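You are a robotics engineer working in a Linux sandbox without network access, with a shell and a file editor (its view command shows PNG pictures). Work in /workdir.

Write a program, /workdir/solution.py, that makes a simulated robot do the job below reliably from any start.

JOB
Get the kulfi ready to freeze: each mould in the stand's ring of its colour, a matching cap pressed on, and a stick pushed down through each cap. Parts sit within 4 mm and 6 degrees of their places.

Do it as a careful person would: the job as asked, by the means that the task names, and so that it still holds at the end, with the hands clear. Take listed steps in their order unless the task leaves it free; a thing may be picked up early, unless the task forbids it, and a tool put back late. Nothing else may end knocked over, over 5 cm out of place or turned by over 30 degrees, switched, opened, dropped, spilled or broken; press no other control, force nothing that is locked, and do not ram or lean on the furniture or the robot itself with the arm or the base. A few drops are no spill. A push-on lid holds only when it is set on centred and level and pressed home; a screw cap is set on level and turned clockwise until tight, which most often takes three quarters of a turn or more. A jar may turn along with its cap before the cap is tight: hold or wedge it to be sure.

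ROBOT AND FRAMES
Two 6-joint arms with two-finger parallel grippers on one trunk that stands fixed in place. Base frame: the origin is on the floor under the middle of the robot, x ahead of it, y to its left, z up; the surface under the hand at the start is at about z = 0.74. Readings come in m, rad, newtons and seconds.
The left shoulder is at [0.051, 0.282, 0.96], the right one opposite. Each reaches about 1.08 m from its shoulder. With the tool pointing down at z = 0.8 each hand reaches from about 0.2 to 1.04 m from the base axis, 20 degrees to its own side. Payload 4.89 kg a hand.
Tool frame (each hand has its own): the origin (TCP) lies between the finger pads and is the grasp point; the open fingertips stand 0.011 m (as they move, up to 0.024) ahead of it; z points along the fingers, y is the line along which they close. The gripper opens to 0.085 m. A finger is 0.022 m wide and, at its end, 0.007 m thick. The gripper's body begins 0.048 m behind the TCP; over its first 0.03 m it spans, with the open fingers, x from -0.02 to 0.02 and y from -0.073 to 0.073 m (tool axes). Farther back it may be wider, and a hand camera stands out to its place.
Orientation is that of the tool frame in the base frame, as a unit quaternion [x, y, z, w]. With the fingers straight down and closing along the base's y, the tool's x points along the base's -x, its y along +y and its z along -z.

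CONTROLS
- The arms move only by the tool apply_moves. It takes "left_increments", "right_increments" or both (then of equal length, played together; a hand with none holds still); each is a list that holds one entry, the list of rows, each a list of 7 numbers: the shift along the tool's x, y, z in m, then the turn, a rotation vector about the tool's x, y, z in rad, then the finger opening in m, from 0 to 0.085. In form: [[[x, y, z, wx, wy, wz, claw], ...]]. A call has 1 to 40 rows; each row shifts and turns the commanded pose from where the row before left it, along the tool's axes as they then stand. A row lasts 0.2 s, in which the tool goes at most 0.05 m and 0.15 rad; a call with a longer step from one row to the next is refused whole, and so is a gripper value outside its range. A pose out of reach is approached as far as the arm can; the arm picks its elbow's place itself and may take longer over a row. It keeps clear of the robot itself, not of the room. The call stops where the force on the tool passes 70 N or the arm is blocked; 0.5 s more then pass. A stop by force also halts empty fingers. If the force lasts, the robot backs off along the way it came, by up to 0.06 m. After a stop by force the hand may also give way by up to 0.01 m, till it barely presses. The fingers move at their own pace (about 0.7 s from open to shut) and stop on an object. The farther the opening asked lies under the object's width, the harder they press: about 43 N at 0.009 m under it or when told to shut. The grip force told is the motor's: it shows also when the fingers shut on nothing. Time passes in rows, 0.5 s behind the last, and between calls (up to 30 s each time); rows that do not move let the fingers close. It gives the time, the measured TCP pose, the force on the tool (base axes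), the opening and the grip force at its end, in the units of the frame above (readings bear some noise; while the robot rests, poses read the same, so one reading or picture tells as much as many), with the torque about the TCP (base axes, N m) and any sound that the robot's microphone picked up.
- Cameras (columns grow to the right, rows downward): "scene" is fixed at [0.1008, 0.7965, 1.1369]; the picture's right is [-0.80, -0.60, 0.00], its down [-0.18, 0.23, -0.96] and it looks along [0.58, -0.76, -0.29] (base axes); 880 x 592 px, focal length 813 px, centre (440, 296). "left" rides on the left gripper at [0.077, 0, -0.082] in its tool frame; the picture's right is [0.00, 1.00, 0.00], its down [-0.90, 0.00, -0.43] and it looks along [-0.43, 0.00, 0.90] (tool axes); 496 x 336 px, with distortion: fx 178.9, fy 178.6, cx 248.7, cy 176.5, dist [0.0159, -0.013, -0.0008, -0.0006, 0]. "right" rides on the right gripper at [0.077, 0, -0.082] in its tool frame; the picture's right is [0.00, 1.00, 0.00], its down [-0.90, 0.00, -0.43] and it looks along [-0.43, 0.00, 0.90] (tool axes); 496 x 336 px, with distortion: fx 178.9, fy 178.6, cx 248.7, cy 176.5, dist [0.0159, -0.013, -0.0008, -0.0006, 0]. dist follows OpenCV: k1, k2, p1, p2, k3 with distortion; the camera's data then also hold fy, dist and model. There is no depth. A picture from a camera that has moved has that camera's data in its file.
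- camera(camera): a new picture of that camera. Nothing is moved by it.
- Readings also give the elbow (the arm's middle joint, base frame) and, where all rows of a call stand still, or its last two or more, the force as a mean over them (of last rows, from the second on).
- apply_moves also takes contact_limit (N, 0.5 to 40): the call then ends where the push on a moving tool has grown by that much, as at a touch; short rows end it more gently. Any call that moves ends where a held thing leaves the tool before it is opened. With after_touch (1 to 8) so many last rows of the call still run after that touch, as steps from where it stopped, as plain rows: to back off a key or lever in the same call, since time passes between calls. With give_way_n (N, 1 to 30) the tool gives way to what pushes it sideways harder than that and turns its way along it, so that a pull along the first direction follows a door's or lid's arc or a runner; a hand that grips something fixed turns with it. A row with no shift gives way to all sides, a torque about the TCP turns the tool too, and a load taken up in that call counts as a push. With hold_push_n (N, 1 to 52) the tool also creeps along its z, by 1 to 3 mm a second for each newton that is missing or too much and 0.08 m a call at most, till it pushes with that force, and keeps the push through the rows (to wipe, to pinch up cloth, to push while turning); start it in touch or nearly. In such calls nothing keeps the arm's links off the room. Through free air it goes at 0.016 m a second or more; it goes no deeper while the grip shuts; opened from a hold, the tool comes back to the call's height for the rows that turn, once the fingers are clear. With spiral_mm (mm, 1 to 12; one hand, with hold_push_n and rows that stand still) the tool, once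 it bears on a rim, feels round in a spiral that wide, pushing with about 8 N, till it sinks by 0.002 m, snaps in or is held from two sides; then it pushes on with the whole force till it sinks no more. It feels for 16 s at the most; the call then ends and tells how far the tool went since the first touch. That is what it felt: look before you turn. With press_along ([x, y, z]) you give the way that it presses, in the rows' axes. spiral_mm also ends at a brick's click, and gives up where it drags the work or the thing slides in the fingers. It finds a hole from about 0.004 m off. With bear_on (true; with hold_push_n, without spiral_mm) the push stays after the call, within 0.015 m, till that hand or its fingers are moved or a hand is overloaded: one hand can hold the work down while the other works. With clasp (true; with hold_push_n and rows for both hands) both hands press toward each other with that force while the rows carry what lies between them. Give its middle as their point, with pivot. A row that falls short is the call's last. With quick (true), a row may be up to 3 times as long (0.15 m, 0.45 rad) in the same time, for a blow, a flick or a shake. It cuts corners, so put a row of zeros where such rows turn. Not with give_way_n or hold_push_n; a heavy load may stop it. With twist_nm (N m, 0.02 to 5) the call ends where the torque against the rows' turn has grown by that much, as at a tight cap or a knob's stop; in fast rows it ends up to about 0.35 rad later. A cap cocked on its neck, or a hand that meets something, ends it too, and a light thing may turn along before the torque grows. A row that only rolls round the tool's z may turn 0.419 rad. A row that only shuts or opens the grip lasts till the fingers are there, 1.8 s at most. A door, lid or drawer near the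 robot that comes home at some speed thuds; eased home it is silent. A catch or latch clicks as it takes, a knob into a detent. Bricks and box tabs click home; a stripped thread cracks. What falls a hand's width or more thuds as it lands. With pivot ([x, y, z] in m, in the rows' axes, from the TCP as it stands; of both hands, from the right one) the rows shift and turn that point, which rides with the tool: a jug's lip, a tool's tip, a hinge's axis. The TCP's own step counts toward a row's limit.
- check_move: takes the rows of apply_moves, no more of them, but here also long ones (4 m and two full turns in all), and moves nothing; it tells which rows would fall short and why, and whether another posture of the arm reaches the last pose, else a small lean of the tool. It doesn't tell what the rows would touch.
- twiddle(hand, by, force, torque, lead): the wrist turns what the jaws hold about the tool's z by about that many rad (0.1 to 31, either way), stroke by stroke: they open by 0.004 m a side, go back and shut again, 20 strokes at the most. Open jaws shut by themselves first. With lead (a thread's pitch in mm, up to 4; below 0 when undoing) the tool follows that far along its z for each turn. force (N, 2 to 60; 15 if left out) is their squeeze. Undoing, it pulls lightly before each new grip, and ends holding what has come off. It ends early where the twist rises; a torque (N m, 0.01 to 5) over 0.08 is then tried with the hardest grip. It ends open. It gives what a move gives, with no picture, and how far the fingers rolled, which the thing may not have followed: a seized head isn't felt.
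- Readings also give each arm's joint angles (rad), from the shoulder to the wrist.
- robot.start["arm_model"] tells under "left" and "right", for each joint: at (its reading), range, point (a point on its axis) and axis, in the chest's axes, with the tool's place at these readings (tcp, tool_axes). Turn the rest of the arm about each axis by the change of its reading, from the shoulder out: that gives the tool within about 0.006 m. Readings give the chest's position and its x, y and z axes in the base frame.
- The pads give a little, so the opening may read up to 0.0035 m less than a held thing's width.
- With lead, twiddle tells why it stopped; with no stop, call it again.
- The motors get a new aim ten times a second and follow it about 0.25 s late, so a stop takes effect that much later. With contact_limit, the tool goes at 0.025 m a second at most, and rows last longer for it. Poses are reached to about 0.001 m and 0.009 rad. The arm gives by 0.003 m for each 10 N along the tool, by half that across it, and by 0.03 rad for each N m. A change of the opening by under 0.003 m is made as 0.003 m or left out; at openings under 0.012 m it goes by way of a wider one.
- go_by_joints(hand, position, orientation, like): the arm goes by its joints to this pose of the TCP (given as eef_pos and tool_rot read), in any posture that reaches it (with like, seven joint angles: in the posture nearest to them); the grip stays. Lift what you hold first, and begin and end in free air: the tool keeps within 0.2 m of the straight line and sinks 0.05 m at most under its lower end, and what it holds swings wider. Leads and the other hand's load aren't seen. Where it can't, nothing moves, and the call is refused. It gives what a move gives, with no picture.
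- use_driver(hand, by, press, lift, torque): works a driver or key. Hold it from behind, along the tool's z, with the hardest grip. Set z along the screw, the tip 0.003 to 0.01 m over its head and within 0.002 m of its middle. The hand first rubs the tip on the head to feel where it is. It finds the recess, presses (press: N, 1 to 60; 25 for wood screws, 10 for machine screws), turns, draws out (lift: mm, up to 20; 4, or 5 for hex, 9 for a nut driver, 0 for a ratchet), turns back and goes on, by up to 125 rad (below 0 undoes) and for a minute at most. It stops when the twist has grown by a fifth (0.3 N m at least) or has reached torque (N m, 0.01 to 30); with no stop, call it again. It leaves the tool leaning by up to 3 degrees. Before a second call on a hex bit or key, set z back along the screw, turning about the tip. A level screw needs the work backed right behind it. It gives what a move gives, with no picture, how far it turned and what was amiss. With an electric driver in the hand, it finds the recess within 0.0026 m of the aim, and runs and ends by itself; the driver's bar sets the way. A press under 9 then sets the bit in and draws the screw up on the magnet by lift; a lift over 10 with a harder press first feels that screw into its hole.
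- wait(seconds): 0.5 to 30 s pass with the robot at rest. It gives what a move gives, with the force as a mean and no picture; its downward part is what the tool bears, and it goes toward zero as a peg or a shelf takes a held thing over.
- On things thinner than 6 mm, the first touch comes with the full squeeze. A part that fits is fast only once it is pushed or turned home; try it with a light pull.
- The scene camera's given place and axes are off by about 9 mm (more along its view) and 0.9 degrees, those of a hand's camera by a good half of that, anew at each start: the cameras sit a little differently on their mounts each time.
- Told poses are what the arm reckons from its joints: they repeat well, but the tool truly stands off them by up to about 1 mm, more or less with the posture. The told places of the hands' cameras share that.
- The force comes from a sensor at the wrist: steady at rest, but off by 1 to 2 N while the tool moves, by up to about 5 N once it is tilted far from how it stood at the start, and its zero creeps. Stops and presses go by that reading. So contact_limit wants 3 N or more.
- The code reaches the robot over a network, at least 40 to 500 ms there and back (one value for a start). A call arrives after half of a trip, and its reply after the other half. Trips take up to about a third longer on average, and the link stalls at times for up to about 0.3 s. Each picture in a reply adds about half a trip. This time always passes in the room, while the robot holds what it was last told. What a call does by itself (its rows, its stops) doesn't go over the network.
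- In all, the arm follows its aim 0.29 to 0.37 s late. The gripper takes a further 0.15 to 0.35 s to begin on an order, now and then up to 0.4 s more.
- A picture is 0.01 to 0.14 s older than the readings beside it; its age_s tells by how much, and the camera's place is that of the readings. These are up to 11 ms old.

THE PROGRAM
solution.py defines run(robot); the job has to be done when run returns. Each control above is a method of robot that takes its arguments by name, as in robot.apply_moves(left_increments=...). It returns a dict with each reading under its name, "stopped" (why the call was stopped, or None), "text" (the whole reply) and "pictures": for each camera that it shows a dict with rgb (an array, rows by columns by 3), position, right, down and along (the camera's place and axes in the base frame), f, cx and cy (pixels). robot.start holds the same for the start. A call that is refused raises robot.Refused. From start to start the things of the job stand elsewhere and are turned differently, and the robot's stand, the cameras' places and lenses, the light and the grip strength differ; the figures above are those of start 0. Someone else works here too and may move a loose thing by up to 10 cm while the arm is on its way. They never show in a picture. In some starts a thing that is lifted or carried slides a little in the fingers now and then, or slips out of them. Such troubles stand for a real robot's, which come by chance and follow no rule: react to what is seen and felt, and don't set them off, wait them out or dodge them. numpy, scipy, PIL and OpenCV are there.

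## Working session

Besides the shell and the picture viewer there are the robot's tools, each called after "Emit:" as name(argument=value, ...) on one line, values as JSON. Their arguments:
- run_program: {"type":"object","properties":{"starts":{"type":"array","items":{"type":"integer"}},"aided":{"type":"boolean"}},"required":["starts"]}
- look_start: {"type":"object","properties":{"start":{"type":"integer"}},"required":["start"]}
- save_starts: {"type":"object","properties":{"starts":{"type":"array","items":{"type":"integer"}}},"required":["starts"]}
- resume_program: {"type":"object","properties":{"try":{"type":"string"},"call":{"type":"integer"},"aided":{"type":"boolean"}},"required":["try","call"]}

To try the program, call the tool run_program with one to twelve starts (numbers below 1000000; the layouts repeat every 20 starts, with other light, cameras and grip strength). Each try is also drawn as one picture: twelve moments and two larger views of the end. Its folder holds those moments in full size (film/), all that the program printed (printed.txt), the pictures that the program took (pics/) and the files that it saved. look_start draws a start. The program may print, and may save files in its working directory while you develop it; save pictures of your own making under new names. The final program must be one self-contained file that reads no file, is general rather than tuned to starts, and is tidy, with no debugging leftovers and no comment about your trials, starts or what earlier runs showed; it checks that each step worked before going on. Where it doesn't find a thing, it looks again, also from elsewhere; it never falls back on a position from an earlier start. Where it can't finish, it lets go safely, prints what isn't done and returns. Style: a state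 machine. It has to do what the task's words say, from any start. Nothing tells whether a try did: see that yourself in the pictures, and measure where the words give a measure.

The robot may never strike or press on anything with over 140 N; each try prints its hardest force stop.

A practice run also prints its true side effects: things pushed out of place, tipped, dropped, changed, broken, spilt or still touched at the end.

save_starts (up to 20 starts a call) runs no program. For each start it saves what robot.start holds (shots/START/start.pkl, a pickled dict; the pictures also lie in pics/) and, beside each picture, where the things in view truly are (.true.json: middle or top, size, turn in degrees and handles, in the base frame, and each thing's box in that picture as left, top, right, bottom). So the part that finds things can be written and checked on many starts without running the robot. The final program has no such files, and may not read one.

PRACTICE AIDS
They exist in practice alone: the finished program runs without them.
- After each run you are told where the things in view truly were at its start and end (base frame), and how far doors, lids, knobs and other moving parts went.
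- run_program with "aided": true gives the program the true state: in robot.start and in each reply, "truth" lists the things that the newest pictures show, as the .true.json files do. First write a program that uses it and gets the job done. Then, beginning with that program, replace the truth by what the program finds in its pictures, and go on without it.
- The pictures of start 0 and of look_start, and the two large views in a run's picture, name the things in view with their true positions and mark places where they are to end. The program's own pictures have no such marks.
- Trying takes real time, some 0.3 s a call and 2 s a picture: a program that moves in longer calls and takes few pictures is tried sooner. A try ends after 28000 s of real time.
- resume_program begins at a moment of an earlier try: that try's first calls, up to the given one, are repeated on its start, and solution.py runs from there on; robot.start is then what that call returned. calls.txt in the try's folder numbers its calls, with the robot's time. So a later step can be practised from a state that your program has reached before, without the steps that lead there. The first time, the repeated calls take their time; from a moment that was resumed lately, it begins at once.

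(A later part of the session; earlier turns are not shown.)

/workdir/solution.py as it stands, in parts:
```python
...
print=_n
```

Emit:
run_program(starts=[60,64,65,66,67,69,70,71], aided=true)

```text
start 60: the program ran to its end; ended at 4731 s after 2021 calls; force stops 0; side effects: none; picture: runs/016_start60/film.png
truly, at the start (base frame, m): round kulfi stand middle [0.58, 0.135, 0.79], turned -88.0 degrees; green kulfi mould middle [0.542, 0.46, 0.795], turned -90.0 degrees; kulfi stick middle [0.69, -0.05, 0.81], turned -90.0 degrees; orange kulfi mould middle [0.627, 0.385, 0.795], turned -90.0 degrees; kulfi stick middle [0.69, -0.086, 0.81], turned -90.0 degrees; pink kulfi mould middle [0.542, 0.31, 0.795], turned -90.0 degrees; kulfi stick middle [0.69, -0.122, 0.81], turned -90.0 degrees; green kulfi mould middle [0.542, 0.385, 0.795], turned -90.0 degrees; kulfi stick middle [0.69, -0.158, 0.81], turned -90.0 degrees; orange kulfi mould middle [0.627, 0.31, 0.795], turned -90.0 degrees; kulfi stick middle [0.69, -0.194, 0.81], turned -90.0 degrees; pink kulfi mould middle [0.627, 0.46, 0.795], turned -90.0 degrees; kulfi stick middle [0.69, -0.23, 0.81], turned -90.0 degrees; green kulfi cap middle [0.514, -0.248, 0.758], turned 156.0 degrees; orange kulfi cap middle [0.589, -0.01, 0.756], turned 72.0 degrees; pink kulfi cap middle [0.527, -0.14, 0.758], turned 90.0 degrees
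truly, at the end (base frame, m): round kulfi stand middle [0.624, 0.173, 0.79], turned -86.0 degrees; green kulfi mould middle [0.628, 0.111, 0.795], turned -109.0 degrees; kulfi stick middle [0.618, 0.235, 0.838], turned -41.0 degrees; orange kulfi mould middle [0.567, 0.2, 0.795], turned -65.0 degrees; kulfi stick middle [0.567, 0.2, 0.838], turned -30.0 degrees; pink kulfi mould middle [0.674, 0.207, 0.795], turned -59.0 degrees; kulfi stick middle [0.595, 0.179, 0.821], turned -175.0 degrees; green kulfi mould middle [0.618, 0.234, 0.795], turned -82.0 degrees; kulfi stick middle [0.627, 0.11, 0.838], turned 1.0 degrees; orange kulfi mould middle [0.68, 0.145, 0.795], turned -169.0 degrees; kulfi stick middle [0.68, 0.145, 0.838], turned 139.0 degrees; pink kulfi mould middle [0.254, 0.101, 0.757], turned -161.0 degrees; kulfi stick middle [0.674, 0.208, 0.838], turned 107.0 degrees; green kulfi cap middle [0.628, 0.111, 0.844], turned 177.0 degrees; orange kulfi cap middle [0.68, 0.145, 0.844], turned 69.0 degrees; pink kulfi cap middle [0.674, 0.207, 0.844], turned 126.0 degrees

start 64: the program ran to its end; ended at 2920 s after 1235 calls; force stops 0; side effects: none; picture: runs/016_start64/film.png
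truly, at the start (base frame, m): round kulfi stand middle [0.581, 0.185, 0.79], turned -89.0 degrees; green kulfi mould middle [0.536, 0.522, 0.795], turned -89.0 degrees; kulfi stick middle [0.691, -0.005, 0.81], turned -91.0 degrees; orange kulfi mould middle [0.623, 0.449, 0.795], turned -89.0 degrees; kulfi stick middle [0.69, -0.041, 0.81], turned -91.0 degrees; pink kulfi mould middle [0.539, 0.372, 0.795], turned -89.0 degrees; kulfi stick middle [0.69, -0.077, 0.81], turned -91.0 degrees; green kulfi mould middle [0.538, 0.447, 0.795], turned -89.0 degrees; kulfi stick middle [0.689, -0.113, 0.81], turned -91.0 degrees; orange kulfi mould middle [0.624, 0.374, 0.795], turned -89.0 degrees; kulfi stick middle [0.688, -0.148, 0.81], turned -91.0 degrees; pink kulfi mould middle [0.621, 0.524, 0.795], turned -89.0 degrees; kulfi stick middle [0.687, -0.184, 0.81], turned -91.0 degrees; green kulfi cap middle [0.482, -0.211, 0.755], turned 66.0 degrees; orange kulfi cap middle [0.641, 0.005, 0.758], turned -67.0 degrees; pink kulfi cap middle [0.532, -0.114, 0.758], turned 70.0 degrees
truly, at the end (base frame, m): round kulfi stand middle [0.586, 0.163, 0.79], turned -92.0 degrees; green kulfi mould middle [0.585, 0.101, 0.795], turned -113.0 degrees; kulfi stick middle [0.535, 0.194, 0.838], turned -83.0 degrees; orange kulfi mould middle [0.639, 0.131, 0.795], turned 166.0 degrees; kulfi stick middle [0.589, 0.224, 0.838], turned -31.0 degrees; pink kulfi mould middle [0.532, 0.134, 0.795], turned -90.0 degrees; kulfi stick middle [0.641, 0.193, 0.838], turned -117.0 degrees; green kulfi mould middle [0.589, 0.224, 0.795], turned -112.0 degrees; kulfi stick middle [0.532, 0.134, 0.838], turned -37.0 degrees; orange kulfi mould middle [0.534, 0.194, 0.795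], turned -65.0 degrees; kulfi stick middle [0.686, -0.148, 0.81], turned -91.0 degrees; pink kulfi mould middle [0.641, 0.193, 0.795], turned -156.0 degrees; kulfi stick middle [0.685, -0.184, 0.81], turned -91.0 degrees; green kulfi cap middle [0.589, 0.224, 0.844], turned 133.0 degrees; orange kulfi cap middle [0.65, 0.083, 0.75], turned -34.0 degrees; pink kulfi cap middle [0.532, 0.134, 0.844], turned 78.0 degrees

start 65: the program ran to its end; ended at 3246 s after 1486 calls; force stops 0; side effects: none; picture: runs/016_start65/film.png
truly, at the start (base frame, m): round kulfi stand middle [0.688, 0.146, 0.79], turned -87.0 degrees; green kulfi mould middle [0.634, 0.465, 0.795], turned -86.0 degrees; kulfi stick middle [0.79, -0.05, 0.81], turned -90.0 degrees; orange kulfi mould middle [0.725, 0.396, 0.795], turned -86.0 degrees; kulfi stick middle [0.79, -0.086, 0.81], turned -90.0 degrees; pink kulfi mould middle [0.646, 0.315, 0.795], turned -86.0 degrees; kulfi stick middle [0.79, -0.122, 0.81], turned -90.0 degrees; green kulfi mould middle [0.64, 0.39, 0.795], turned -86.0 degrees; kulfi stick middle [0.79, -0.158, 0.81], turned -90.0 degrees; orange kulfi mould middle [0.73, 0.321, 0.795], turned -86.0 degrees; kulfi stick middle [0.79, -0.194, 0.81], turned -90.0 degrees; pink kulfi mould middle [0.719, 0.471, 0.795], turned -86.0 degrees; kulfi stick middle [0.79, -0.23, 0.81], turned -90.0 degrees; green kulfi cap middle [0.837, -0.173, 0.755], turned 82.0 degrees; orange kulfi cap middle [0.718, -0.008, 0.755], turned 5.0 degrees; pink kulfi cap middle [0.792, -0.001, 0.754], turned 89.0 degrees
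truly, at the end (base frame, m): round kulfi stand middle [0.694, 0.15, 0.79], turned -91.0 degrees; green kulfi mould middle [0.691, 0.088, 0.795], turned -128.0 degrees; kulfi stick middle [0.638, 0.121, 0.839], turned -133.0 degrees; orange kulfi mould middle [0.745, 0.118, 0.795], turned -175.0 degrees; kulfi stick middle [0.745, 0.118, 0.838], turned -19.0 degrees; pink kulfi mould middle [0.749, 0.181, 0.795], turned -69.0 degrees; kulfi stick middle [0.639, 0.182, 0.838], turned -31.0 degrees; green kulfi mould middle [0.695, 0.212, 0.795], turned -91.0 degrees; kulfi stick middle [0.651, 0.07, 0.743], turned 64.0 degrees; orange kulfi mould middle [0.64, 0.182, 0.795], turned -149.0 degrees; kulfi stick middle [0.69, 0.088, 0.839], turned -128.0 degrees; pink kulfi mould middle [0.639, 0.121, 0.795], turned -152.0 degrees; kulfi stick middle [0.748, 0.18, 0.838], turned -49.0 degrees; green kulfi cap middle [0.691, 0.088, 0.844], turned -31.0 degrees; orange kulfi cap middle [0.745, 0.118, 0.844], turned -82.0 degrees; pink kulfi cap middle [0.749, 0.181, 0.844], turned -67.0 degrees

start 66: the program ran to its end; ended at 4450 s after 1822 calls; force stops 0; side effects: none; picture: runs/016_start66/film.png
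truly, at the start (base frame, m): round kulfi stand middle [0.545, 0.139, 0.79], turned -99.0 degrees; green kulfi mould middle [0.554, 0.469, 0.795], turned -92.0 degrees; kulfi stick middle [0.69, -0.05, 0.81], turned -90.0 degrees; orange kulfi mould middle [0.635, 0.39, 0.795], turned -92.0 degrees; kulfi stick middle [0.69, -0.086, 0.81], turned -90.0 degrees; pink kulfi mould middle [0.547, 0.319, 0.795], turned -92.0 degrees; kulfi stick middle [0.69, -0.122, 0.81], turned -90.0 degrees; green kulfi mould middle [0.55, 0.394, 0.795], turned -92.0 degrees; kulfi stick middle [0.69, -0.158, 0.81], turned -90.0 degrees; orange kulfi mould middle [0.632, 0.315, 0.795], turned -92.0 degrees; kulfi stick middle [0.69, -0.194, 0.81], turned -90.0 degrees; pink kulfi mould middle [0.638, 0.465, 0.795], turned -92.0 degrees; kulfi stick middle [0.69, -0.23, 0.81], turned -90.0 degrees; green kulfi cap middle [0.504, -0.234, 0.758], turned -145.0 degrees; orange kulfi cap middle [0.608, -0.016, 0.757], turned -99.0 degrees; pink kulfi cap middle [0.527, -0.14, 0.758], turned 90.0 degrees
truly, at the end (base frame, m): round kulfi stand middle [0.55, 0.129, 0.79], turned -107.0 degrees; green kulfi mould middle [0.53, 0.07, 0.795], turned -100.0 degrees; kulfi stick middle [0.53, 0.069, 0.838], turned -120.0 degrees; orange kulfi mould middle [0.59, 0.083, 0.795], turned -129.0 degrees; kulfi stick middle [0.509, 0.174, 0.839], turned -106.0 degrees; pink kulfi mould middle [0.61, 0.142, 0.795], turned -137.0 degrees; kulfi stick middle [0.487, 0.115, 0.838], turned -109.0 degrees; green kulfi mould middle [0.568, 0.187, 0.795], turned -16.0 degrees; kulfi stick middle [0.448, 0.185, 0.743], turned 177.0 degrees; orange kulfi mould middle [0.509, 0.175, 0.795], turned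 -56.0 degrees; kulfi stick middle [0.59, 0.082, 0.838], turned -141.0 degrees; pink kulfi mould middle [0.488, 0.115, 0.795], turned -145.0 degrees; kulfi stick middle [0.567, 0.187, 0.839], turned -133.0 degrees; green kulfi cap middle [0.568, 0.187, 0.844], turned -122.0 degrees; orange kulfi cap middle [0.509, 0.175, 0.844], turned 76.0 degrees; pink kulfi cap middle [0.61, 0.142, 0.844], turned 103.0 degrees

start 67: the program ran to its end; ended at 909 s after 427 calls; force stops 0; side effects: kulfi mould is still touched; picture: runs/016_start67/film.png
truly, at the start (base frame, m): round kulfi stand middle [0.549, 0.223, 0.79], turned -99.0 degrees; green kulfi mould middle [0.542, 0.56, 0.795], turned -90.0 degrees; kulfi stick middle [0.677, 0.056, 0.81], turned -89.0 degrees; orange kulfi mould middle [0.627, 0.485, 0.795], turned -90.0 degrees; kulfi stick middle [0.677, 0.02, 0.81], turned -89.0 degrees; pink kulfi mould middle [0.542, 0.41, 0.795], turned -90.0 degrees; kulfi stick middle [0.678, -0.016, 0.81], turned -89.0 degrees; green kulfi mould middle [0.542, 0.485, 0.795], turned -90.0 degrees; kulfi stick middle [0.678, -0.052, 0.81], turned -89.0 degrees; orange kulfi mould middle [0.627, 0.41, 0.795], turned -90.0 degrees; kulfi stick middle [0.679, -0.088, 0.81], turned -89.0 degrees; pink kulfi mould middle [0.627, 0.56, 0.795], turned -90.0 degrees; kulfi stick middle [0.679, -0.124, 0.81], turned -89.0 degrees; green kulfi cap middle [0.498, -0.116, 0.758], turned -60.0 degrees; orange kulfi cap middle [0.63, 0.045, 0.758], turned 73.0 degrees; pink kulfi cap middle [0.515, -0.036, 0.758], turned 91.0 degrees
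truly, at the end (base frame, m): round kulfi stand middle [0.55, 0.223, 0.79], turned -99.0 degrees; green kulfi mould middle [0.561, 0.283, 0.795], turned 178.0 degrees; kulfi stick middle [0.677, 0.056, 0.81], turned -89.0 degrees; orange kulfi mould middle [0.597, 0.184, 0.795], turned -150.0 degrees; kulfi stick middle [0.677, 0.02, 0.81], turned -89.0 degrees; pink kulfi mould middle [0.542, 0.41, 0.795], turned -90.0 degrees; kulfi stick middle [0.678, -0.016, 0.81], turned -89.0 degrees; green kulfi mould middle [0.542, 0.485, 0.795], turned -90.0 degrees; kulfi stick middle [0.678, -0.052, 0.81], turned -89.0 degrees; orange kulfi mould middle [0.379, 0.183, 0.873], turned -57.0 degrees; kulfi stick middle [0.679, -0.088, 0.81], turned -89.0 degrees; pink kulfi mould middle [0.491, 0.201, 0.795], turned -25.0 degrees; kulfi stick middle [0.679, -0.124, 0.81], turned -89.0 degrees; green kulfi cap middle [0.498, -0.116, 0.758], turned -60.0 degrees; orange kulfi cap middle [0.63, 0.045, 0.758], turned 73.0 degrees; pink kulfi cap middle [0.515, -0.036, 0.758], turned 91.0 degrees

start 69: the program ran to its end; ended at 3050 s after 1529 calls; force stops 0; side effects: none; picture: runs/016_start69/film.png
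truly, at the start (base frame, m): round kulfi stand middle [0.585, 0.23, 0.79], turned -96.0 degrees; green kulfi mould middle [0.542, 0.56, 0.795], turned -90.0 degrees; kulfi stick middle [0.682, 0.047, 0.81], turned -90.0 degrees; orange kulfi mould middle [0.627, 0.485, 0.795], turned -90.0 degrees; kulfi stick middle [0.682, 0.011, 0.81], turned -90.0 degrees; pink kulfi mould middle [0.542, 0.41, 0.795], turned -90.0 degrees; kulfi stick middle [0.683, -0.025, 0.81], turned -90.0 degrees; green kulfi mould middle [0.542, 0.485, 0.795], turned -90.0 degrees; kulfi stick middle [0.683, -0.061, 0.81], turned -90.0 degrees; orange kulfi mould middle [0.627, 0.41, 0.795], turned -90.0 degrees; kulfi stick middle [0.683, -0.097, 0.81], turned -90.0 degrees; pink kulfi mould middle [0.627, 0.56, 0.795], turned -90.0 degrees; kulfi stick middle [0.684, -0.133, 0.81], turned -90.0 degrees; green kulfi cap middle [0.498, -0.137, 0.758], turned -127.0 degrees; orange kulfi cap middle [0.627, 0.054, 0.758], turned 49.0 degrees; pink kulfi cap middle [0.505, -0.051, 0.758], turned 36.0 degrees
truly, at the end (base frame, m): round kulfi stand middle [0.63, 0.196, 0.79], turned -93.0 degrees; green kulfi mould middle [0.635, 0.258, 0.795], turned 179.0 degrees; kulfi stick middle [0.511, 0.22, 0.787], turned -65.0 degrees; orange kulfi mould middle [0.681, 0.161, 0.795], turned -57.0 degrees; kulfi stick middle [0.575, 0.166, 0.838], turned -121.0 degrees; pink kulfi mould middle [0.575, 0.166, 0.795], turned -144.0 degrees; kulfi stick middle [0.629, 0.132, 0.839], turned -131.0 degrees; green kulfi mould middle [0.628, 0.133, 0.795], turned -171.0 degrees; kulfi stick middle [0.579, 0.231, 0.838], turned -119.0 degrees; orange kulfi mould middle [0.579, 0.23, 0.795], turned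 -138.0 degrees; kulfi stick middle [0.686, 0.224, 0.839], turned 156.0 degrees; pink kulfi mould middle [0.686, 0.224, 0.795], turned -110.0 degrees; kulfi stick middle [0.681, 0.16, 0.838], turned -131.0 degrees; green kulfi cap middle [0.635, 0.258, 0.844], turned -93.0 degrees; orange kulfi cap middle [0.579, 0.23, 0.844], turned -12.0 degrees; pink kulfi cap middle [0.575, 0.166, 0.844], turned 105.0 degrees

start 70: the program ran to its end; ended at 1919 s after 913 calls; force stops 0; side effects: none; picture: runs/016_start70/film.png
truly, at the start (base frame, m): round kulfi stand middle [0.547, 0.118, 0.79], turned -102.0 degrees; green kulfi mould middle [0.542, 0.46, 0.795], turned -90.0 degrees; kulfi stick middle [0.69, -0.05, 0.81], turned -90.0 degrees; orange kulfi mould middle [0.627, 0.385, 0.795], turned -90.0 degrees; kulfi stick middle [0.69, -0.086, 0.81], turned -90.0 degrees; pink kulfi mould middle [0.542, 0.31, 0.795], turned -90.0 degrees; kulfi stick middle [0.69, -0.122, 0.81], turned -90.0 degrees; green kulfi mould middle [0.542, 0.385, 0.795], turned -90.0 degrees; kulfi stick middle [0.69, -0.158, 0.81], turned -90.0 degrees; orange kulfi mould middle [0.627, 0.31, 0.795], turned -90.0 degrees; kulfi stick middle [0.69, -0.194, 0.81], turned -90.0 degrees; pink kulfi mould middle [0.627, 0.46, 0.795], turned -90.0 degrees; kulfi stick middle [0.69, -0.23, 0.81], turned -90.0 degrees; green kulfi cap middle [0.501, -0.218, 0.758], turned 177.0 degrees; orange kulfi cap middle [0.489, -0.045, 0.758], turned 159.0 degrees; pink kulfi cap middle [0.498, -0.14, 0.758], turned -69.0 degrees
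truly, at the end (base frame, m): round kulfi stand middle [0.55, 0.118, 0.79], turned -105.0 degrees; green kulfi mould middle [0.534, 0.058, 0.795], turned -5.0 degrees; kulfi stick middle [0.506, 0.16, 0.838], turned -113.0 degrees; orange kulfi mould middle [0.594, 0.074, 0.795], turned -63.0 degrees; kulfi stick middle [0.689, -0.086, 0.81], turned -90.0 degrees; pink kulfi mould middle [0.61, 0.133, 0.795], turned -79.0 degrees; kulfi stick middle [0.69, -0.122, 0.81], turned -90.0 degrees; green kulfi mould middle [0.567, 0.178, 0.795], turned -85.0 degrees; kulfi stick middle [0.49, 0.103, 0.838], turned -122.0 degrees; orange kulfi mould middle [0.507, 0.161, 0.795], turned -83.0 degrees; kulfi stick middle [0.571, 0.096, 0.821], turned -78.0 degrees; pink kulfi mould middle [0.49, 0.103, 0.795], turned 166.0 degrees; kulfi stick middle [0.534, 0.057, 0.838], turned -121.0 degrees; green kulfi cap middle [0.567, 0.178, 0.844], turned -154.0 degrees; orange kulfi cap middle [0.507, 0.161, 0.844], turned 162.0 degrees; pink kulfi cap middle [0.61, 0.133, 0.844], turned -68.0 degrees

start 71: the program ran to its end; ended at 3396 s after 1431 calls; force stops 0; side effects: none; picture: runs/016_start71/film.png
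truly, at the start (base frame, m): round kulfi stand middle [0.715, 0.308, 0.79], turned -92.0 degrees; green kulfi mould middle [0.694, 0.615, 0.795], turned -88.0 degrees; kulfi stick middle [0.84, 0.1, 0.81], turned -90.0 degrees; orange kulfi mould middle [0.783, 0.544, 0.795], turned -88.0 degrees; kulfi stick middle [0.84, 0.064, 0.81], turned -90.0 degrees; pink kulfi mould middle [0.701, 0.465, 0.795], turned -88.0 degrees; kulfi stick middle [0.84, 0.028, 0.81], turned -90.0 degrees; green kulfi mould middle [0.698, 0.54, 0.795], turned -88.0 degrees; kulfi stick middle [0.84, -0.008, 0.81], turned -90.0 degrees; orange kulfi mould middle [0.786, 0.469, 0.795], turned -88.0 degrees; kulfi stick middle [0.84, -0.044, 0.81], turned -90.0 degrees; pink kulfi mould middle [0.779, 0.619, 0.795], turned -88.0 degrees; kulfi stick middle [0.84, -0.08, 0.81], turned -90.0 degrees; green kulfi cap middle [0.664, -0.081, 0.758], turned 102.0 degrees; orange kulfi cap middle [0.762, 0.125, 0.758], turned 26.0 degrees; pink kulfi cap middle [0.677, 0.01, 0.758], turned 90.0 degrees
truly, at the end (base frame, m): round kulfi stand middle [0.703, 0.347, 0.79], turned -79.0 degrees; green kulfi mould middle [0.689, 0.408, 0.795], turned 81.0 degrees; kulfi stick middle [0.642, 0.369, 0.838], turned 151.0 degrees; orange kulfi mould middle [0.761, 0.328, 0.795], turned -45.0 degrees; kulfi stick middle [0.656, 0.306, 0.838], turned 82.0 degrees; pink kulfi mould middle [0.656, 0.306, 0.795], turned -135.0 degrees; kulfi stick middle [0.761, 0.329, 0.838], turned -65.0 degrees; green kulfi mould middle [0.715, 0.287, 0.795], turned -121.0 degrees; kulfi stick middle [0.69, 0.408, 0.838], turned -15.0 degrees; orange kulfi mould middle [0.643, 0.368, 0.795], turned 25.0 degrees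; kulfi stick middle [0.84, -0.044, 0.81], turned -90.0 degrees; pink kulfi mould middle [0.75, 0.389, 0.795], turned -146.0 degrees; kulfi stick middle [0.714, 0.287, 0.838], turned -127.0 degrees; green kulfi cap middle [0.689, 0.408, 0.844], turned 142.0 degrees; orange kulfi cap middle [0.761, 0.328, 0.844], turned 62.0 degrees; pink kulfi cap middle [0.427, 0.124, 0.75], turned 110.0 degrees
```

```bash
cd /workdir; cat > story.py <<'F'
import sys,re
f=sys.argv[1]; a=int(sys.argv[2]) if len(sys.argv)>2 else 0; b=int(sys.argv[3]) if len(sys.argv)>3 else 10**9
L=open(f+'/log.txt').read().split('\n'); st=''; last=None; rep=0
for i,l in enumerate(L):
    if re.match(r'^[A-Z_]+ t',l): st=l.split()[0]; call=l.split()[-1]
    if not a<=i<b: continue
    o=None
    if 'DROP' in l or 'SLIP' in l or l.startswith('!!') or 'Trace' in l or l.startswith('stages') or l.startswith('check:') or l.startswith('Not') or l.startswith('Done'): o=l.strip()
    elif 'search TRUTH' in l: o=l.strip().replace('search ','')
    elif ' enter ' in l: o=l.strip()
    elif ' choose ' in l and ('FALLEN' in l or 'RELAY' in l): o=re.sub(r'mid.*?tilt','tilt',l.strip(),1)
    elif l.strip()=='find' and st=='STUDY': o='  study> '+L[i+1].strip() if L[i+1].startswith('        ') else '  study> none'
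    if o: print(i,'c'+call,re.sub(r'\s+',' ',o)[:190])
F
python3 story.py runs/016_start67; tail -15 runs/016_start67/log.txt | cut -c1-250; for s in 60 64 65 66 67 69 70 71; do tail -1 runs/016_start$s/log.txt; done
```

```text
48 c59 DROP pink mould at [0.6197 0.4897 0.9902] None 112.1
49 c59 !! Setback('drop')
63 c64 check: the pink mould is not seen in its ring
91 c85 TRUTH pink mould [0.798, 0.628, 0.758] 79;
99 c103  study> 1.18 pink mould mid [0.799 0.628 0.758] axis [ 0.92 -0.34 0.19] tilt 79 FALLEN err [0.8 -0.4 -0.0] ttilt 79
101 c103 enter pink mould mid [0.799 0.628 0.758] axis [ 0.92 -0.34 0.19] tilt 79 FALLEN err [0.8 -0.4 -0.0] ttilt 79
104 c115 choose left pink mould tilt 79 FALLEN err [0.8 -0.4 -0.0] ttilt 79 ring 3 lean 0.85 depth 0.008 shut 0.038 back [ 0.3628 -0.5319 0.7652]
112 c115 SLIP from [0.841 0.6074 0.778 ] at [0.8411 0.6078 0.8284] to [0.841 0.6074 0.858 ] None 246.4
114 c115 !! Setback('the part slipped out of the left hand')
148 c145 TRUTH pink mould [0.817, 0.636, 0.759] 77;
156 c163  study> 1.10 pink mould mid [0.817 0.635 0.758] axis [ 0.8 -0.57 0.18] tilt 80 FALLEN err [-0.1 -0.6 -1.4] ttilt 77
158 c163 enter pink mould mid [0.817 0.635 0.758] axis [ 0.8 -0.57 0.18] tilt 80 FALLEN err [-0.1 -0.6 -1.4] ttilt 77
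161 c175 choose left pink mould tilt 80 FALLEN err [-0.1 -0.6 -1.4] ttilt 77 ring 3 lean 0.85 depth 0.008 shut 0.038 back [ 0.3069 -0.4599 0.8333]
200 c199 SLIP from [0.5418 0.5597 0.8453] at [0.5422 0.559 0.9072] to [0.5418 0.5597 0.9888] None 429.3
202 c199 !! Setback('the part slipped out of the left hand')
302 c280 DROP orange mould at [0.5208 0.2586 0.9899] None 583
303 c280 !! Setback('drop')
317 c285 check: the orange mould is not seen in its ring
346 c310 TRUTH orange mould [0.334, 0.304, 0.757] 78;
354 c330  study> 1.26 orange mould mid [0.334 0.304 0.757] axis [ 0.93 -0.34 0.16] tilt 81 FALLEN err [-0.3 -0.4 -0.3] ttilt 78
356 c330 enter orange mould mid [0.334 0.304 0.757] axis [ 0.93 -0.34 0.16] tilt 81 FALLEN err [-0.3 -0.4 -0.3] ttilt 78
359 c342 choose right orange mould tilt 81 FALLEN err [-0.3 -0.4 -0.3] ttilt 78 ring 2 lean 1.57 depth 0.008 shut 0.038 RELAY back [-0.15 0.0551 0.9871]
370 c352 DROP orange mould at [0.3734 0.2026 0.9804] None 737.5
371 c352 !! Setback('drop')
385 c359 check: the orange mould is not seen in its ring
415 c384 TRUTH orange mould [0.451, 0.199, 0.789] 180;
423 c403  study> 0.72 orange mould mid [0.479 0.204 0.765] axis [-0.97 -0.21 0.16] tilt 81 FALLEN
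425 c403 enter orange mould mid [0.479 0.204 0.765] axis [-0.97 -0.21 0.16] tilt 81 FALLEN
428 c418 choose right orange mould tilt 81 FALLEN ring 2 lean 0.85 depth 0.008 shut 0.038 back [-0.4833 -0.3035 0.8212]
437 c418 !! Setback("a goal is out of the right hand's reach")
440 c427 !! Setback("a goal is out of the right hand's reach")
443 c427 !! Setback("a goal is out of the right hand's reach")
446 c427 !! Setback("a goal is out of the right hand's reach")
449 c427 !! Setback("a goal is out of the right hand's reach")
452 c427 !! Setback("a goal is out of the right hand's reach")
455 c427 !! Setback("a goal is out of the right hand's reach")
458 c427 !! Setback("a goal is out of the right hand's reach")
461 c427 !! Setback("a goal is out of the right hand's reach")
464 c427 !! Setback("a goal is out of the right hand's reach")
467 c427 !! Setback("a goal is out of the right hand's reach")
470 c427 !! Setback("a goal is out of the right hand's reach")
473 c427 !! Setback("a goal is out of the right hand's reach")
476 c427 !! Setback("a goal is out of the right hand's reach")
479 c427 !! Setback("a goal is out of the right hand's reach")
482 c427 !! Setback("a goal is out of the right hand's reach")
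485 c427 !! Setback("a goal is out of the right hand's reach")
488 c427 !! Setback("a goal is out of the right hand's reach")
491 c427 !! Setback("a goal is out of the right hand's reach")
494 c427 !! Setback("a goal is out of the right hand's reach")
497 c427 !! Setback("a goal is out of the right hand's reach")
500 c427 !! Setback("a goal is out of the right hand's reach")
503 c427 !! Setback("a goal is out of the right hand's reach")
506 c427 !! Setback("a goal is out of the right hand's reach")
509 c427 !! Setback("a goal is out of the right hand's reach")
512 c427 !! Setback("a goal is out of the right hand's reach")
515 c427 !! Setback("a goal is out of the right hand's reach")
518 c427 !! Setback("a goal is out of the right hand's reach")
521 c427 !! Setback("a goal is out of the right hand's reach")
524 c427 !! Setback("a goal is out of the right hand's reach")
527 c427 !! Setback("a goal is out of the right hand's reach")
530 c427 !! Setback("a goal is out of the right hand's reach")
533 c427 !! Setback("a goal is out of the right hand's reach")
536 c427 !! Setback("a goal is out of the right hand's reach")
539 c427 !! Setback("a goal is out of the right hand's reach")
542 c427 !! Setback("a goal is out of the right hand's reach")
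545 c427 !! Setback("a goal is out of the right hand's reach")
548 c427 !! Setback("a goal is out of the right hand's reach")
551 c427 !! Setback("a goal is out of the right hand's reach")
554 c427 !! Setback("a goal is out of the right hand's reach")
557 c427 !! Setback("a goal is out of the right hand's reach")
560 c427 !! Setback("a goal is out of the right hand's reach")
563 c427 !! Setback("a goal is out of the right hand's reach")
566 c427 !! Setback("a goal is out of the right hand's reach")
569 c427 !! Setback("a goal is out of the right hand's reach")
572 c427 !! Setback("a goal is out of the right hand's reach")
575 c427 !! Setback("a goal is out of the right hand's reach")
578 c427 !! Setback("a goal is out of the right hand's reach")
581 c427 !! Setback("a goal is out of the right hand's reach")
584 c427 !! Setback("a goal is out of the right hand's reach")
587 c427 !! Setback("a goal is out of the right hand's reach")
590 c427 !! Setback("a goal is out of the right hand's reach")
593 c427 !! Setback("a goal is out of the right hand's reach")
596 c427 !! Setback("a goal is out of the right hand's reach")
599 c427 !! Setback("a goal is out of the right hand's reach")
602 c427 !! Setback("a goal is out of the right hand's reach")
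605 c427 !! Setback("a goal is out of the right hand's reach")
608 c427 !! Setback("a goal is out of the right hand's reach")
611 c427 !! Setback("a goal is out of the right hand's reach")
614 c427 !! Setback("a goal is out of the right hand's reach")
617 c427 !! Setback("a goal is out of the right hand's reach")
620 c427 !! Setback("a goal is out of the right hand's reach")
623 c427 !! Setback("a goal is out of the right hand's reach")
626 c427 !! Setback("a goal is out of the right hand's reach")
629 c427 !! Setback("a goal is out of the right hand's reach")
632 c427 !! Setback("a goal is out of the right hand's reach")
635 c427 !! Setback("a goal is out of the right hand's reach")
637 c427 Not done: pink ring 1 has no mould; green ring 2 has no cap; orange ring 3 has no mould; pink ring 4 has no cap; green ring 5 has no mould; orange ring 6 has no cap
638 c427 stages [0, 1, 0, 1, 0, 1] {(0, 0): 2, (0, 3): 1, (0, 4): 1, (0, 1): 0, (0, 5): 0, (0, 2): 72}
RECOVER t 909.2 call 427
!! Setback("a goal is out of the right hand's reach")
recover: a goal is out of the right hand's reach
RECOVER t 909.2 call 427
!! Setback("a goal is out of the right hand's reach")
recover: a goal is out of the right hand's reach
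RECOVER t 909.2 call 427
!! Setback("a goal is out of the right hand's reach")
recover: a goal is out of the right hand's reach
RECOVER t 909.2 call 427
!! Setback("a goal is out of the right hand's reach")
recover: a goal is out of the right hand's reach
Not done: pink ring 1 has no mould; green ring 2 has no cap; orange ring 3 has no mould; pink ring 4 has no cap; green ring 5 has no mould; orange ring 6 has no cap
stages [0, 1, 0, 1, 0, 1] {(0, 0): 2, (0, 3): 1, (0, 4): 1, (0, 1): 0, (0, 5): 0, (0, 2): 72}
real 1043 cpu 190.7 MB 482
real 5091 cpu 1123 MB 765
real 3123 cpu 423.7 MB 672
real 3493 cpu 441.2 MB 690
real 4783 cpu 868 MB 733
real 1043 cpu 190.7 MB 482
real 3386 cpu 497.7 MB 673
real 2226 cpu 336.7 MB 652
real 3633 cpu 470.6 MB 679/workdir/story.py:11: DeprecationWarning: 'count' is passed as positional argument
  elif ' choose ' in l and ('FALLEN' in l or 'RELAY' in l): o=re.sub(r'mid.*?tilt','tilt',l.strip(),1)
```

```bash
cd /workdir && python3 story.py runs/016_start70; python3 story.py runs/016_start64
```

```text
108 c98 DROP green mould at [0.551 0.3432 0.989 ] None 208.5
109 c98 !! Setback('drop')
123 c104 check: the green mould is not seen in its ring
152 c127 TRUTH green mould [0.559, 0.309, 0.835] 78;
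160 c146  study> 1.45 green mould mid [0.565 0.299 0.816] axis [-0.04 -0.42 0.91] tilt 25 FALLEN err [6.3 -10.5 -19.1] ttilt 78
162 c146 enter green mould mid [0.565 0.299 0.816] axis [-0.04 -0.42 0.91] tilt 25 FALLEN err [6.3 -10.5 -19.1] ttilt 78
165 c159 choose left green mould tilt 25 FALLEN err [6.3 -10.5 -19.1] ttilt 78 ring 4 lean 0 depth 0.008 shut 0.038 back [-0.037 -0.4171 0.9081]
171 c159 SLIP from [0.5641 0.2766 0.8641] at [0.5644 0.2757 0.8679] to [0.5641 0.2766 0.8641] None 344.4
173 c159 !! Setback('the part slipped out of the left hand')
208 c184 TRUTH green mould [0.567, 0.315, 0.835] 78;
216 c202  study> 1.86 green mould mid [0.564 0.304 0.814] axis [-0.08 -0.46 0.89] tilt 28 FALLEN err [-2.8 -10.9 -20.6] ttilt 78
218 c202 enter green mould mid [0.564 0.304 0.814] axis [-0.08 -0.46 0.89] tilt 28 FALLEN err [-2.8 -10.9 -20.6] ttilt 78
221 c214 choose left green mould tilt 28 FALLEN err [-2.8 -10.9 -20.6] ttilt 78 ring 4 lean 0 depth 0.008 shut 0.038 back [-0.0783 -0.4563 0.8864]
228 c214 !! Setback('the fingers did not close on the green mould')
263 c239 TRUTH green mould [0.569, 0.319, 0.835] 78;
271 c256  study> 2.60 green mould mid [0.568 0.317 0.834] axis [-0.04 -0.98 0.22] tilt 77 FALLEN err [-1.0 -1.8 -1.1] ttilt 78
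273 c256 enter green mould mid [0.568 0.317 0.834] axis [-0.04 -0.98 0.22] tilt 77 FALLEN err [-1.0 -1.8 -1.1] ttilt 78
276 c268 choose left green mould tilt 77 FALLEN err [-1.0 -1.8 -1.1] ttilt 78 ring 4 lean 0.75 depth 0.008 shut 0.038 back [-0.0253 -0.5652 0.8245]
460 c404 DROP pink cap at [0.6068 0.1376 0.9021] None 880.1
461 c404 !! Setback('drop')
667 c564 TRUTH
776 c656 DROP stick at [0.5454 0.1001 1.032 ] None 1416
777 c656 !! Setback('drop')
791 c663 check: the stick is not seen in its ring
818 c688 TRUTH stick [0.571, 0.096, 0.821] 90;
826 c708  study> 0.44 stick mid [0.205 0.58 0.743] axis [0.02 1. 0. ] tilt 90 FALLEN
832 c708 enter stick mid [0.205 0.58 0.743] axis [0.02 1. 0. ] tilt 90 FALLEN
835 c723 choose left stick tilt 90 FALLEN ring 5 lean 0.75 depth 0.01 shut 0 back [0.015 0.7283 0.6851]
842 c723 !! Setback('the fingers did not close on the stick')
869 c754 TRUTH stick [0.571, 0.096, 0.821] 90;
877 c772 !! Setback('the stick does not stand where it was seen')
904 c800 TRUTH stick [0.571, 0.096, 0.821] 90;
912 c820 !! Setback('the stick does not stand where it was seen')
945 c848 TRUTH stick [0.571, 0.096, 0.821] 90;
949 c868 !! Setback("a viewpoint is out of the left hand's reach")
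975 c894 !! IndexError('list index out of range')
994 c894 stages [2, 2, 3, 3, 3, 2] {(0, 0): 0, (0, 2): 0, (0, 4): 4, (0, 1): 0, (0, 3): 0, (0, 5): 0, (1, 2): 0, (1, 0): 1, (1, 4): 0, (1, 1): 0, (1, 3): 0, (1, 5): 0, (2, 2): 0, (2, 4): 0, (2, 3): 0
78 c80 DROP green mould at [0.5802 0.3017 0.9895] None 183.9
79 c80 !! Setback('drop')
93 c85 check: the green mould is not seen in its ring
122 c109 TRUTH green mould [0.632, 0.288, 0.757] 78; green cap [0.482, -0.211, 0.755] 11;
130 c126  study> 0.71 green mould mid [0.633 0.286 0.755] axis [ 0.92 -0.32 0.21] tilt 78 FALLEN err [1.2 -1.9 -1.6] ttilt 78
132 c126 enter green mould mid [0.633 0.286 0.755] axis [ 0.92 -0.32 0.21] tilt 78 FALLEN err [1.2 -1.9 -1.6] ttilt 78
135 c138 choose left green mould tilt 78 FALLEN err [1.2 -1.9 -1.6] ttilt 78 ring 4 lean 0.85 depth 0.008 shut 0.038 back [0.5307 0.0223 0.8473]
308 c261 DROP pink cap at [ 0.6039 -0.1684 0.8947] None 641.5
309 c261 !! Setback('drop')
381 c331 DROP green cap at [0.6105 0.0545 0.9248] None 782.4
382 c331 !! Setback('drop')
396 c338 check: the green cap is not seen in its ring
486 c412 !! Setback('the green cap does not stand where it was seen')
520 c443 TRUTH
528 c461  study> 0.78 green cap mid [0.597 0.07 0.746] axis [ 0.05 -0.04 -1. ] tilt 176 FALLEN
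535 c461 enter green cap mid [0.598 0.07 0.744] axis [-0.02 0.02 -1. ] tilt 178 FALLEN
554 c484 DROP orange cap at [0.6385 0.0447 0.9248] None 1133
555 c484 !! Setback('drop')
569 c489 check: the orange cap is not seen in its ring
597 c519 DROP orange cap at [0.6327 0.06 0.9245] None 1214
598 c519 !! Setback('drop')
627 c554 choose right orange cap tilt 15 ring 2 lean 0.3 depth -0.003403 shut 0.004 RELAY back [-0.0836 -0.02 0.9963]
683 c596 choose right orange cap tilt 17 ring 5 lean 0.3 depth -0.003403 shut 0.004 RELAY back [-0.0377 -0.1481 0.9883]
692 c596 !! Setback('the orange cap does not stand where it was seen')
726 c630 TRUTH
734 c652  study> 1.00 orange cap mid [0.641 0.055 0.754] axis [-0.05 0.07 -1. ] tilt 175 FALLEN
741 c652 enter orange cap mid [0.642 0.055 0.753] axis [-0.26 0.15 -0.95] tilt 162 FALLEN
744 c665 choose right green cap tilt 1 ring 4 lean 0.3 depth -0.003403 shut 0.004 RELAY back [ 0.0657 -0.2789 0.9581]
784 c698 DROP green cap at [0.622 0.199 0.925] None 1628
785 c698 !! Setback('drop')
799 c709 check: the green cap is not seen in its ring
827 c736 TRUTH
835 c758  study> 0.74 green cap mid [0.621 0.219 0.85 ] axis [ 0.02 -0. 1. ] tilt 1 FALLEN
843 c758 enter green cap mid [0.621 0.218 0.851] axis [ 0.01 -0. 1. ] tilt 1 FALLEN
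846 c772 choose left green cap tilt 1 FALLEN ring 4 lean 0 depth -0 shut 0.004 RELAY back [ 0.0143 -0.0046 0.9999]
857 c781 DROP green cap at [0.5476 0.1667 0.9652] None 1809
858 c781 !! Setback('drop')
872 c786 check: the green cap is not seen in its ring
900 c811 TRUTH
908 c832  study> 0.56 green cap mid [0.569 0.177 0.839] axis [ 0.67 -0.51 -0.54] tilt 123 FALLEN
914 c832 enter green cap mid [0.569 0.178 0.839] axis [ 0.66 -0.54 -0.52] tilt 121 FALLEN
926 c844 !! Setback('the orange cap does not stand where it was seen')
965 c876 TRUTH
973 c898  study> 0.86 orange cap mid [0.641 0.055 0.754] axis [ 0.02 0. -1. ] tilt 179 FALLEN
980 c898 enter orange cap mid [0.641 0.056 0.752] axis [-0.13 0.05 -0.99] tilt 172 FALLEN
988 c911  study> 0.56 green cap mid [0.57 0.177 0.84 ] axis [-0.66 0.52 0.54] tilt 57 FALLEN
994 c911 enter green cap mid [0.569 0.178 0.839] axis [ 0.65 -0.56 -0.52] tilt 121 FALLEN
1018 c946 TRUTH
1033 c979 DROP stick at [0.6349 0.0271 1.0035] None 2237
1034 c979 !! Setback('drop')
1048 c985 check: the stick is not seen in its ring
1075 c1011 TRUTH stick [0.671, 0.047, 0.748] 95; orange cap [0.65, 0.083, 0.75] 180;
1083 c1031  study> 0.96 stick mid [0.671 0.047 0.75 ] axis [-0.71 -0.69 0.08] tilt 85 FALLEN err [-0.4 0.4 2.3] ttilt 95
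1089 c1031 enter stick mid [0.671 0.047 0.75 ] axis [-0.71 -0.69 0.08] tilt 85 FALLEN err [-0.4 0.4 2.3] ttilt 95
1092 c1043 choose left stick tilt 85 FALLEN err [-0.4 0.4 2.3] ttilt 95 ring 0 lean 0.75 depth 0.01 shut 0 back [-0.6081 -0.3448 0.7151]
1112 c1054 SLIP from [0.6184 0.1887 0.9811] at [0.6175 0.1875 0.968 ] to [0.6184 0.1887 0.8891] None 2439
1114 c1054 !! Setback('the part slipped out of the left hand')
1256 c1151 TRUTH stick [0.74, 0.183, 0.743] 90; orange cap [0.65, 0.083, 0.75] 180;
1264 c1169  study> 1.04 stick mid [0.741 0.184 0.744] axis [-0.47 -0.88 0. ] tilt 90 FALLEN err [1.0 1.2 0.8] ttilt 90
1270 c1169 enter stick mid [0.741 0.184 0.744] axis [-0.47 -0.88 0. ] tilt 90 FALLEN err [1.0 1.2 0.8] ttilt 90
1273 c1181 choose left stick tilt 90 FALLEN err [1.0 1.2 0.8] ttilt 90 ring 0 lean 1.15 depth 0.075 shut 0 RELAY back [0.1923 0.3635 0.9115]
1293 c1194  study> 1.11 stick mid [0.38 0.052 0.745] axis [-0.01 -1. 0.02] tilt 89 FALLEN err [-1.2 -0.3 2.1] ttilt 90
1299 c1194 enter stick mid [0.38 0.052 0.745] axis [-0.01 -1. 0.02] tilt 89 FALLEN err [-1.2 -0.3 2.1] ttilt 90
1302 c1206 choose left stick tilt 89 FALLEN err [-1.2 -0.3 2.1] ttilt 90 ring 0 lean 0.75 depth 0.01 shut 0 back [-0.006 -0.7168 0.6972]
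1343 c1234 Not done: green ring 5 has no cap; orange ring 6 has no cap
1344 c1234 stages [3, 3, 3, 3, 1, 1] {(0, 0): 0, (0, 4): 2, (0, 2): 0, (0, 3): 0, (0, 1): 0, (0, 5): 0, (1, 3): 1, (1, 0): 0, (1, 1): 2, (1, 4): 7, (1, 5): 5, (1, 2): 3, (2, 0): 12, (2, 1): 0, (2, 2): /workdir/story.py:11: DeprecationWarning: 'count' is passed as positional argument
  elif ' choose ' in l and ('FALLEN' in l or 'RELAY' in l): o=re.sub(r'mid.*?tilt','tilt',l.strip(),1)
/workdir/story.py:11: DeprecationWarning: 'count' is passed as positional argument
  elif ' choose ' in l and ('FALLEN' in l or 'RELAY' in l): o=re.sub(r'mid.*?tilt','tilt',l.strip(),1)
```

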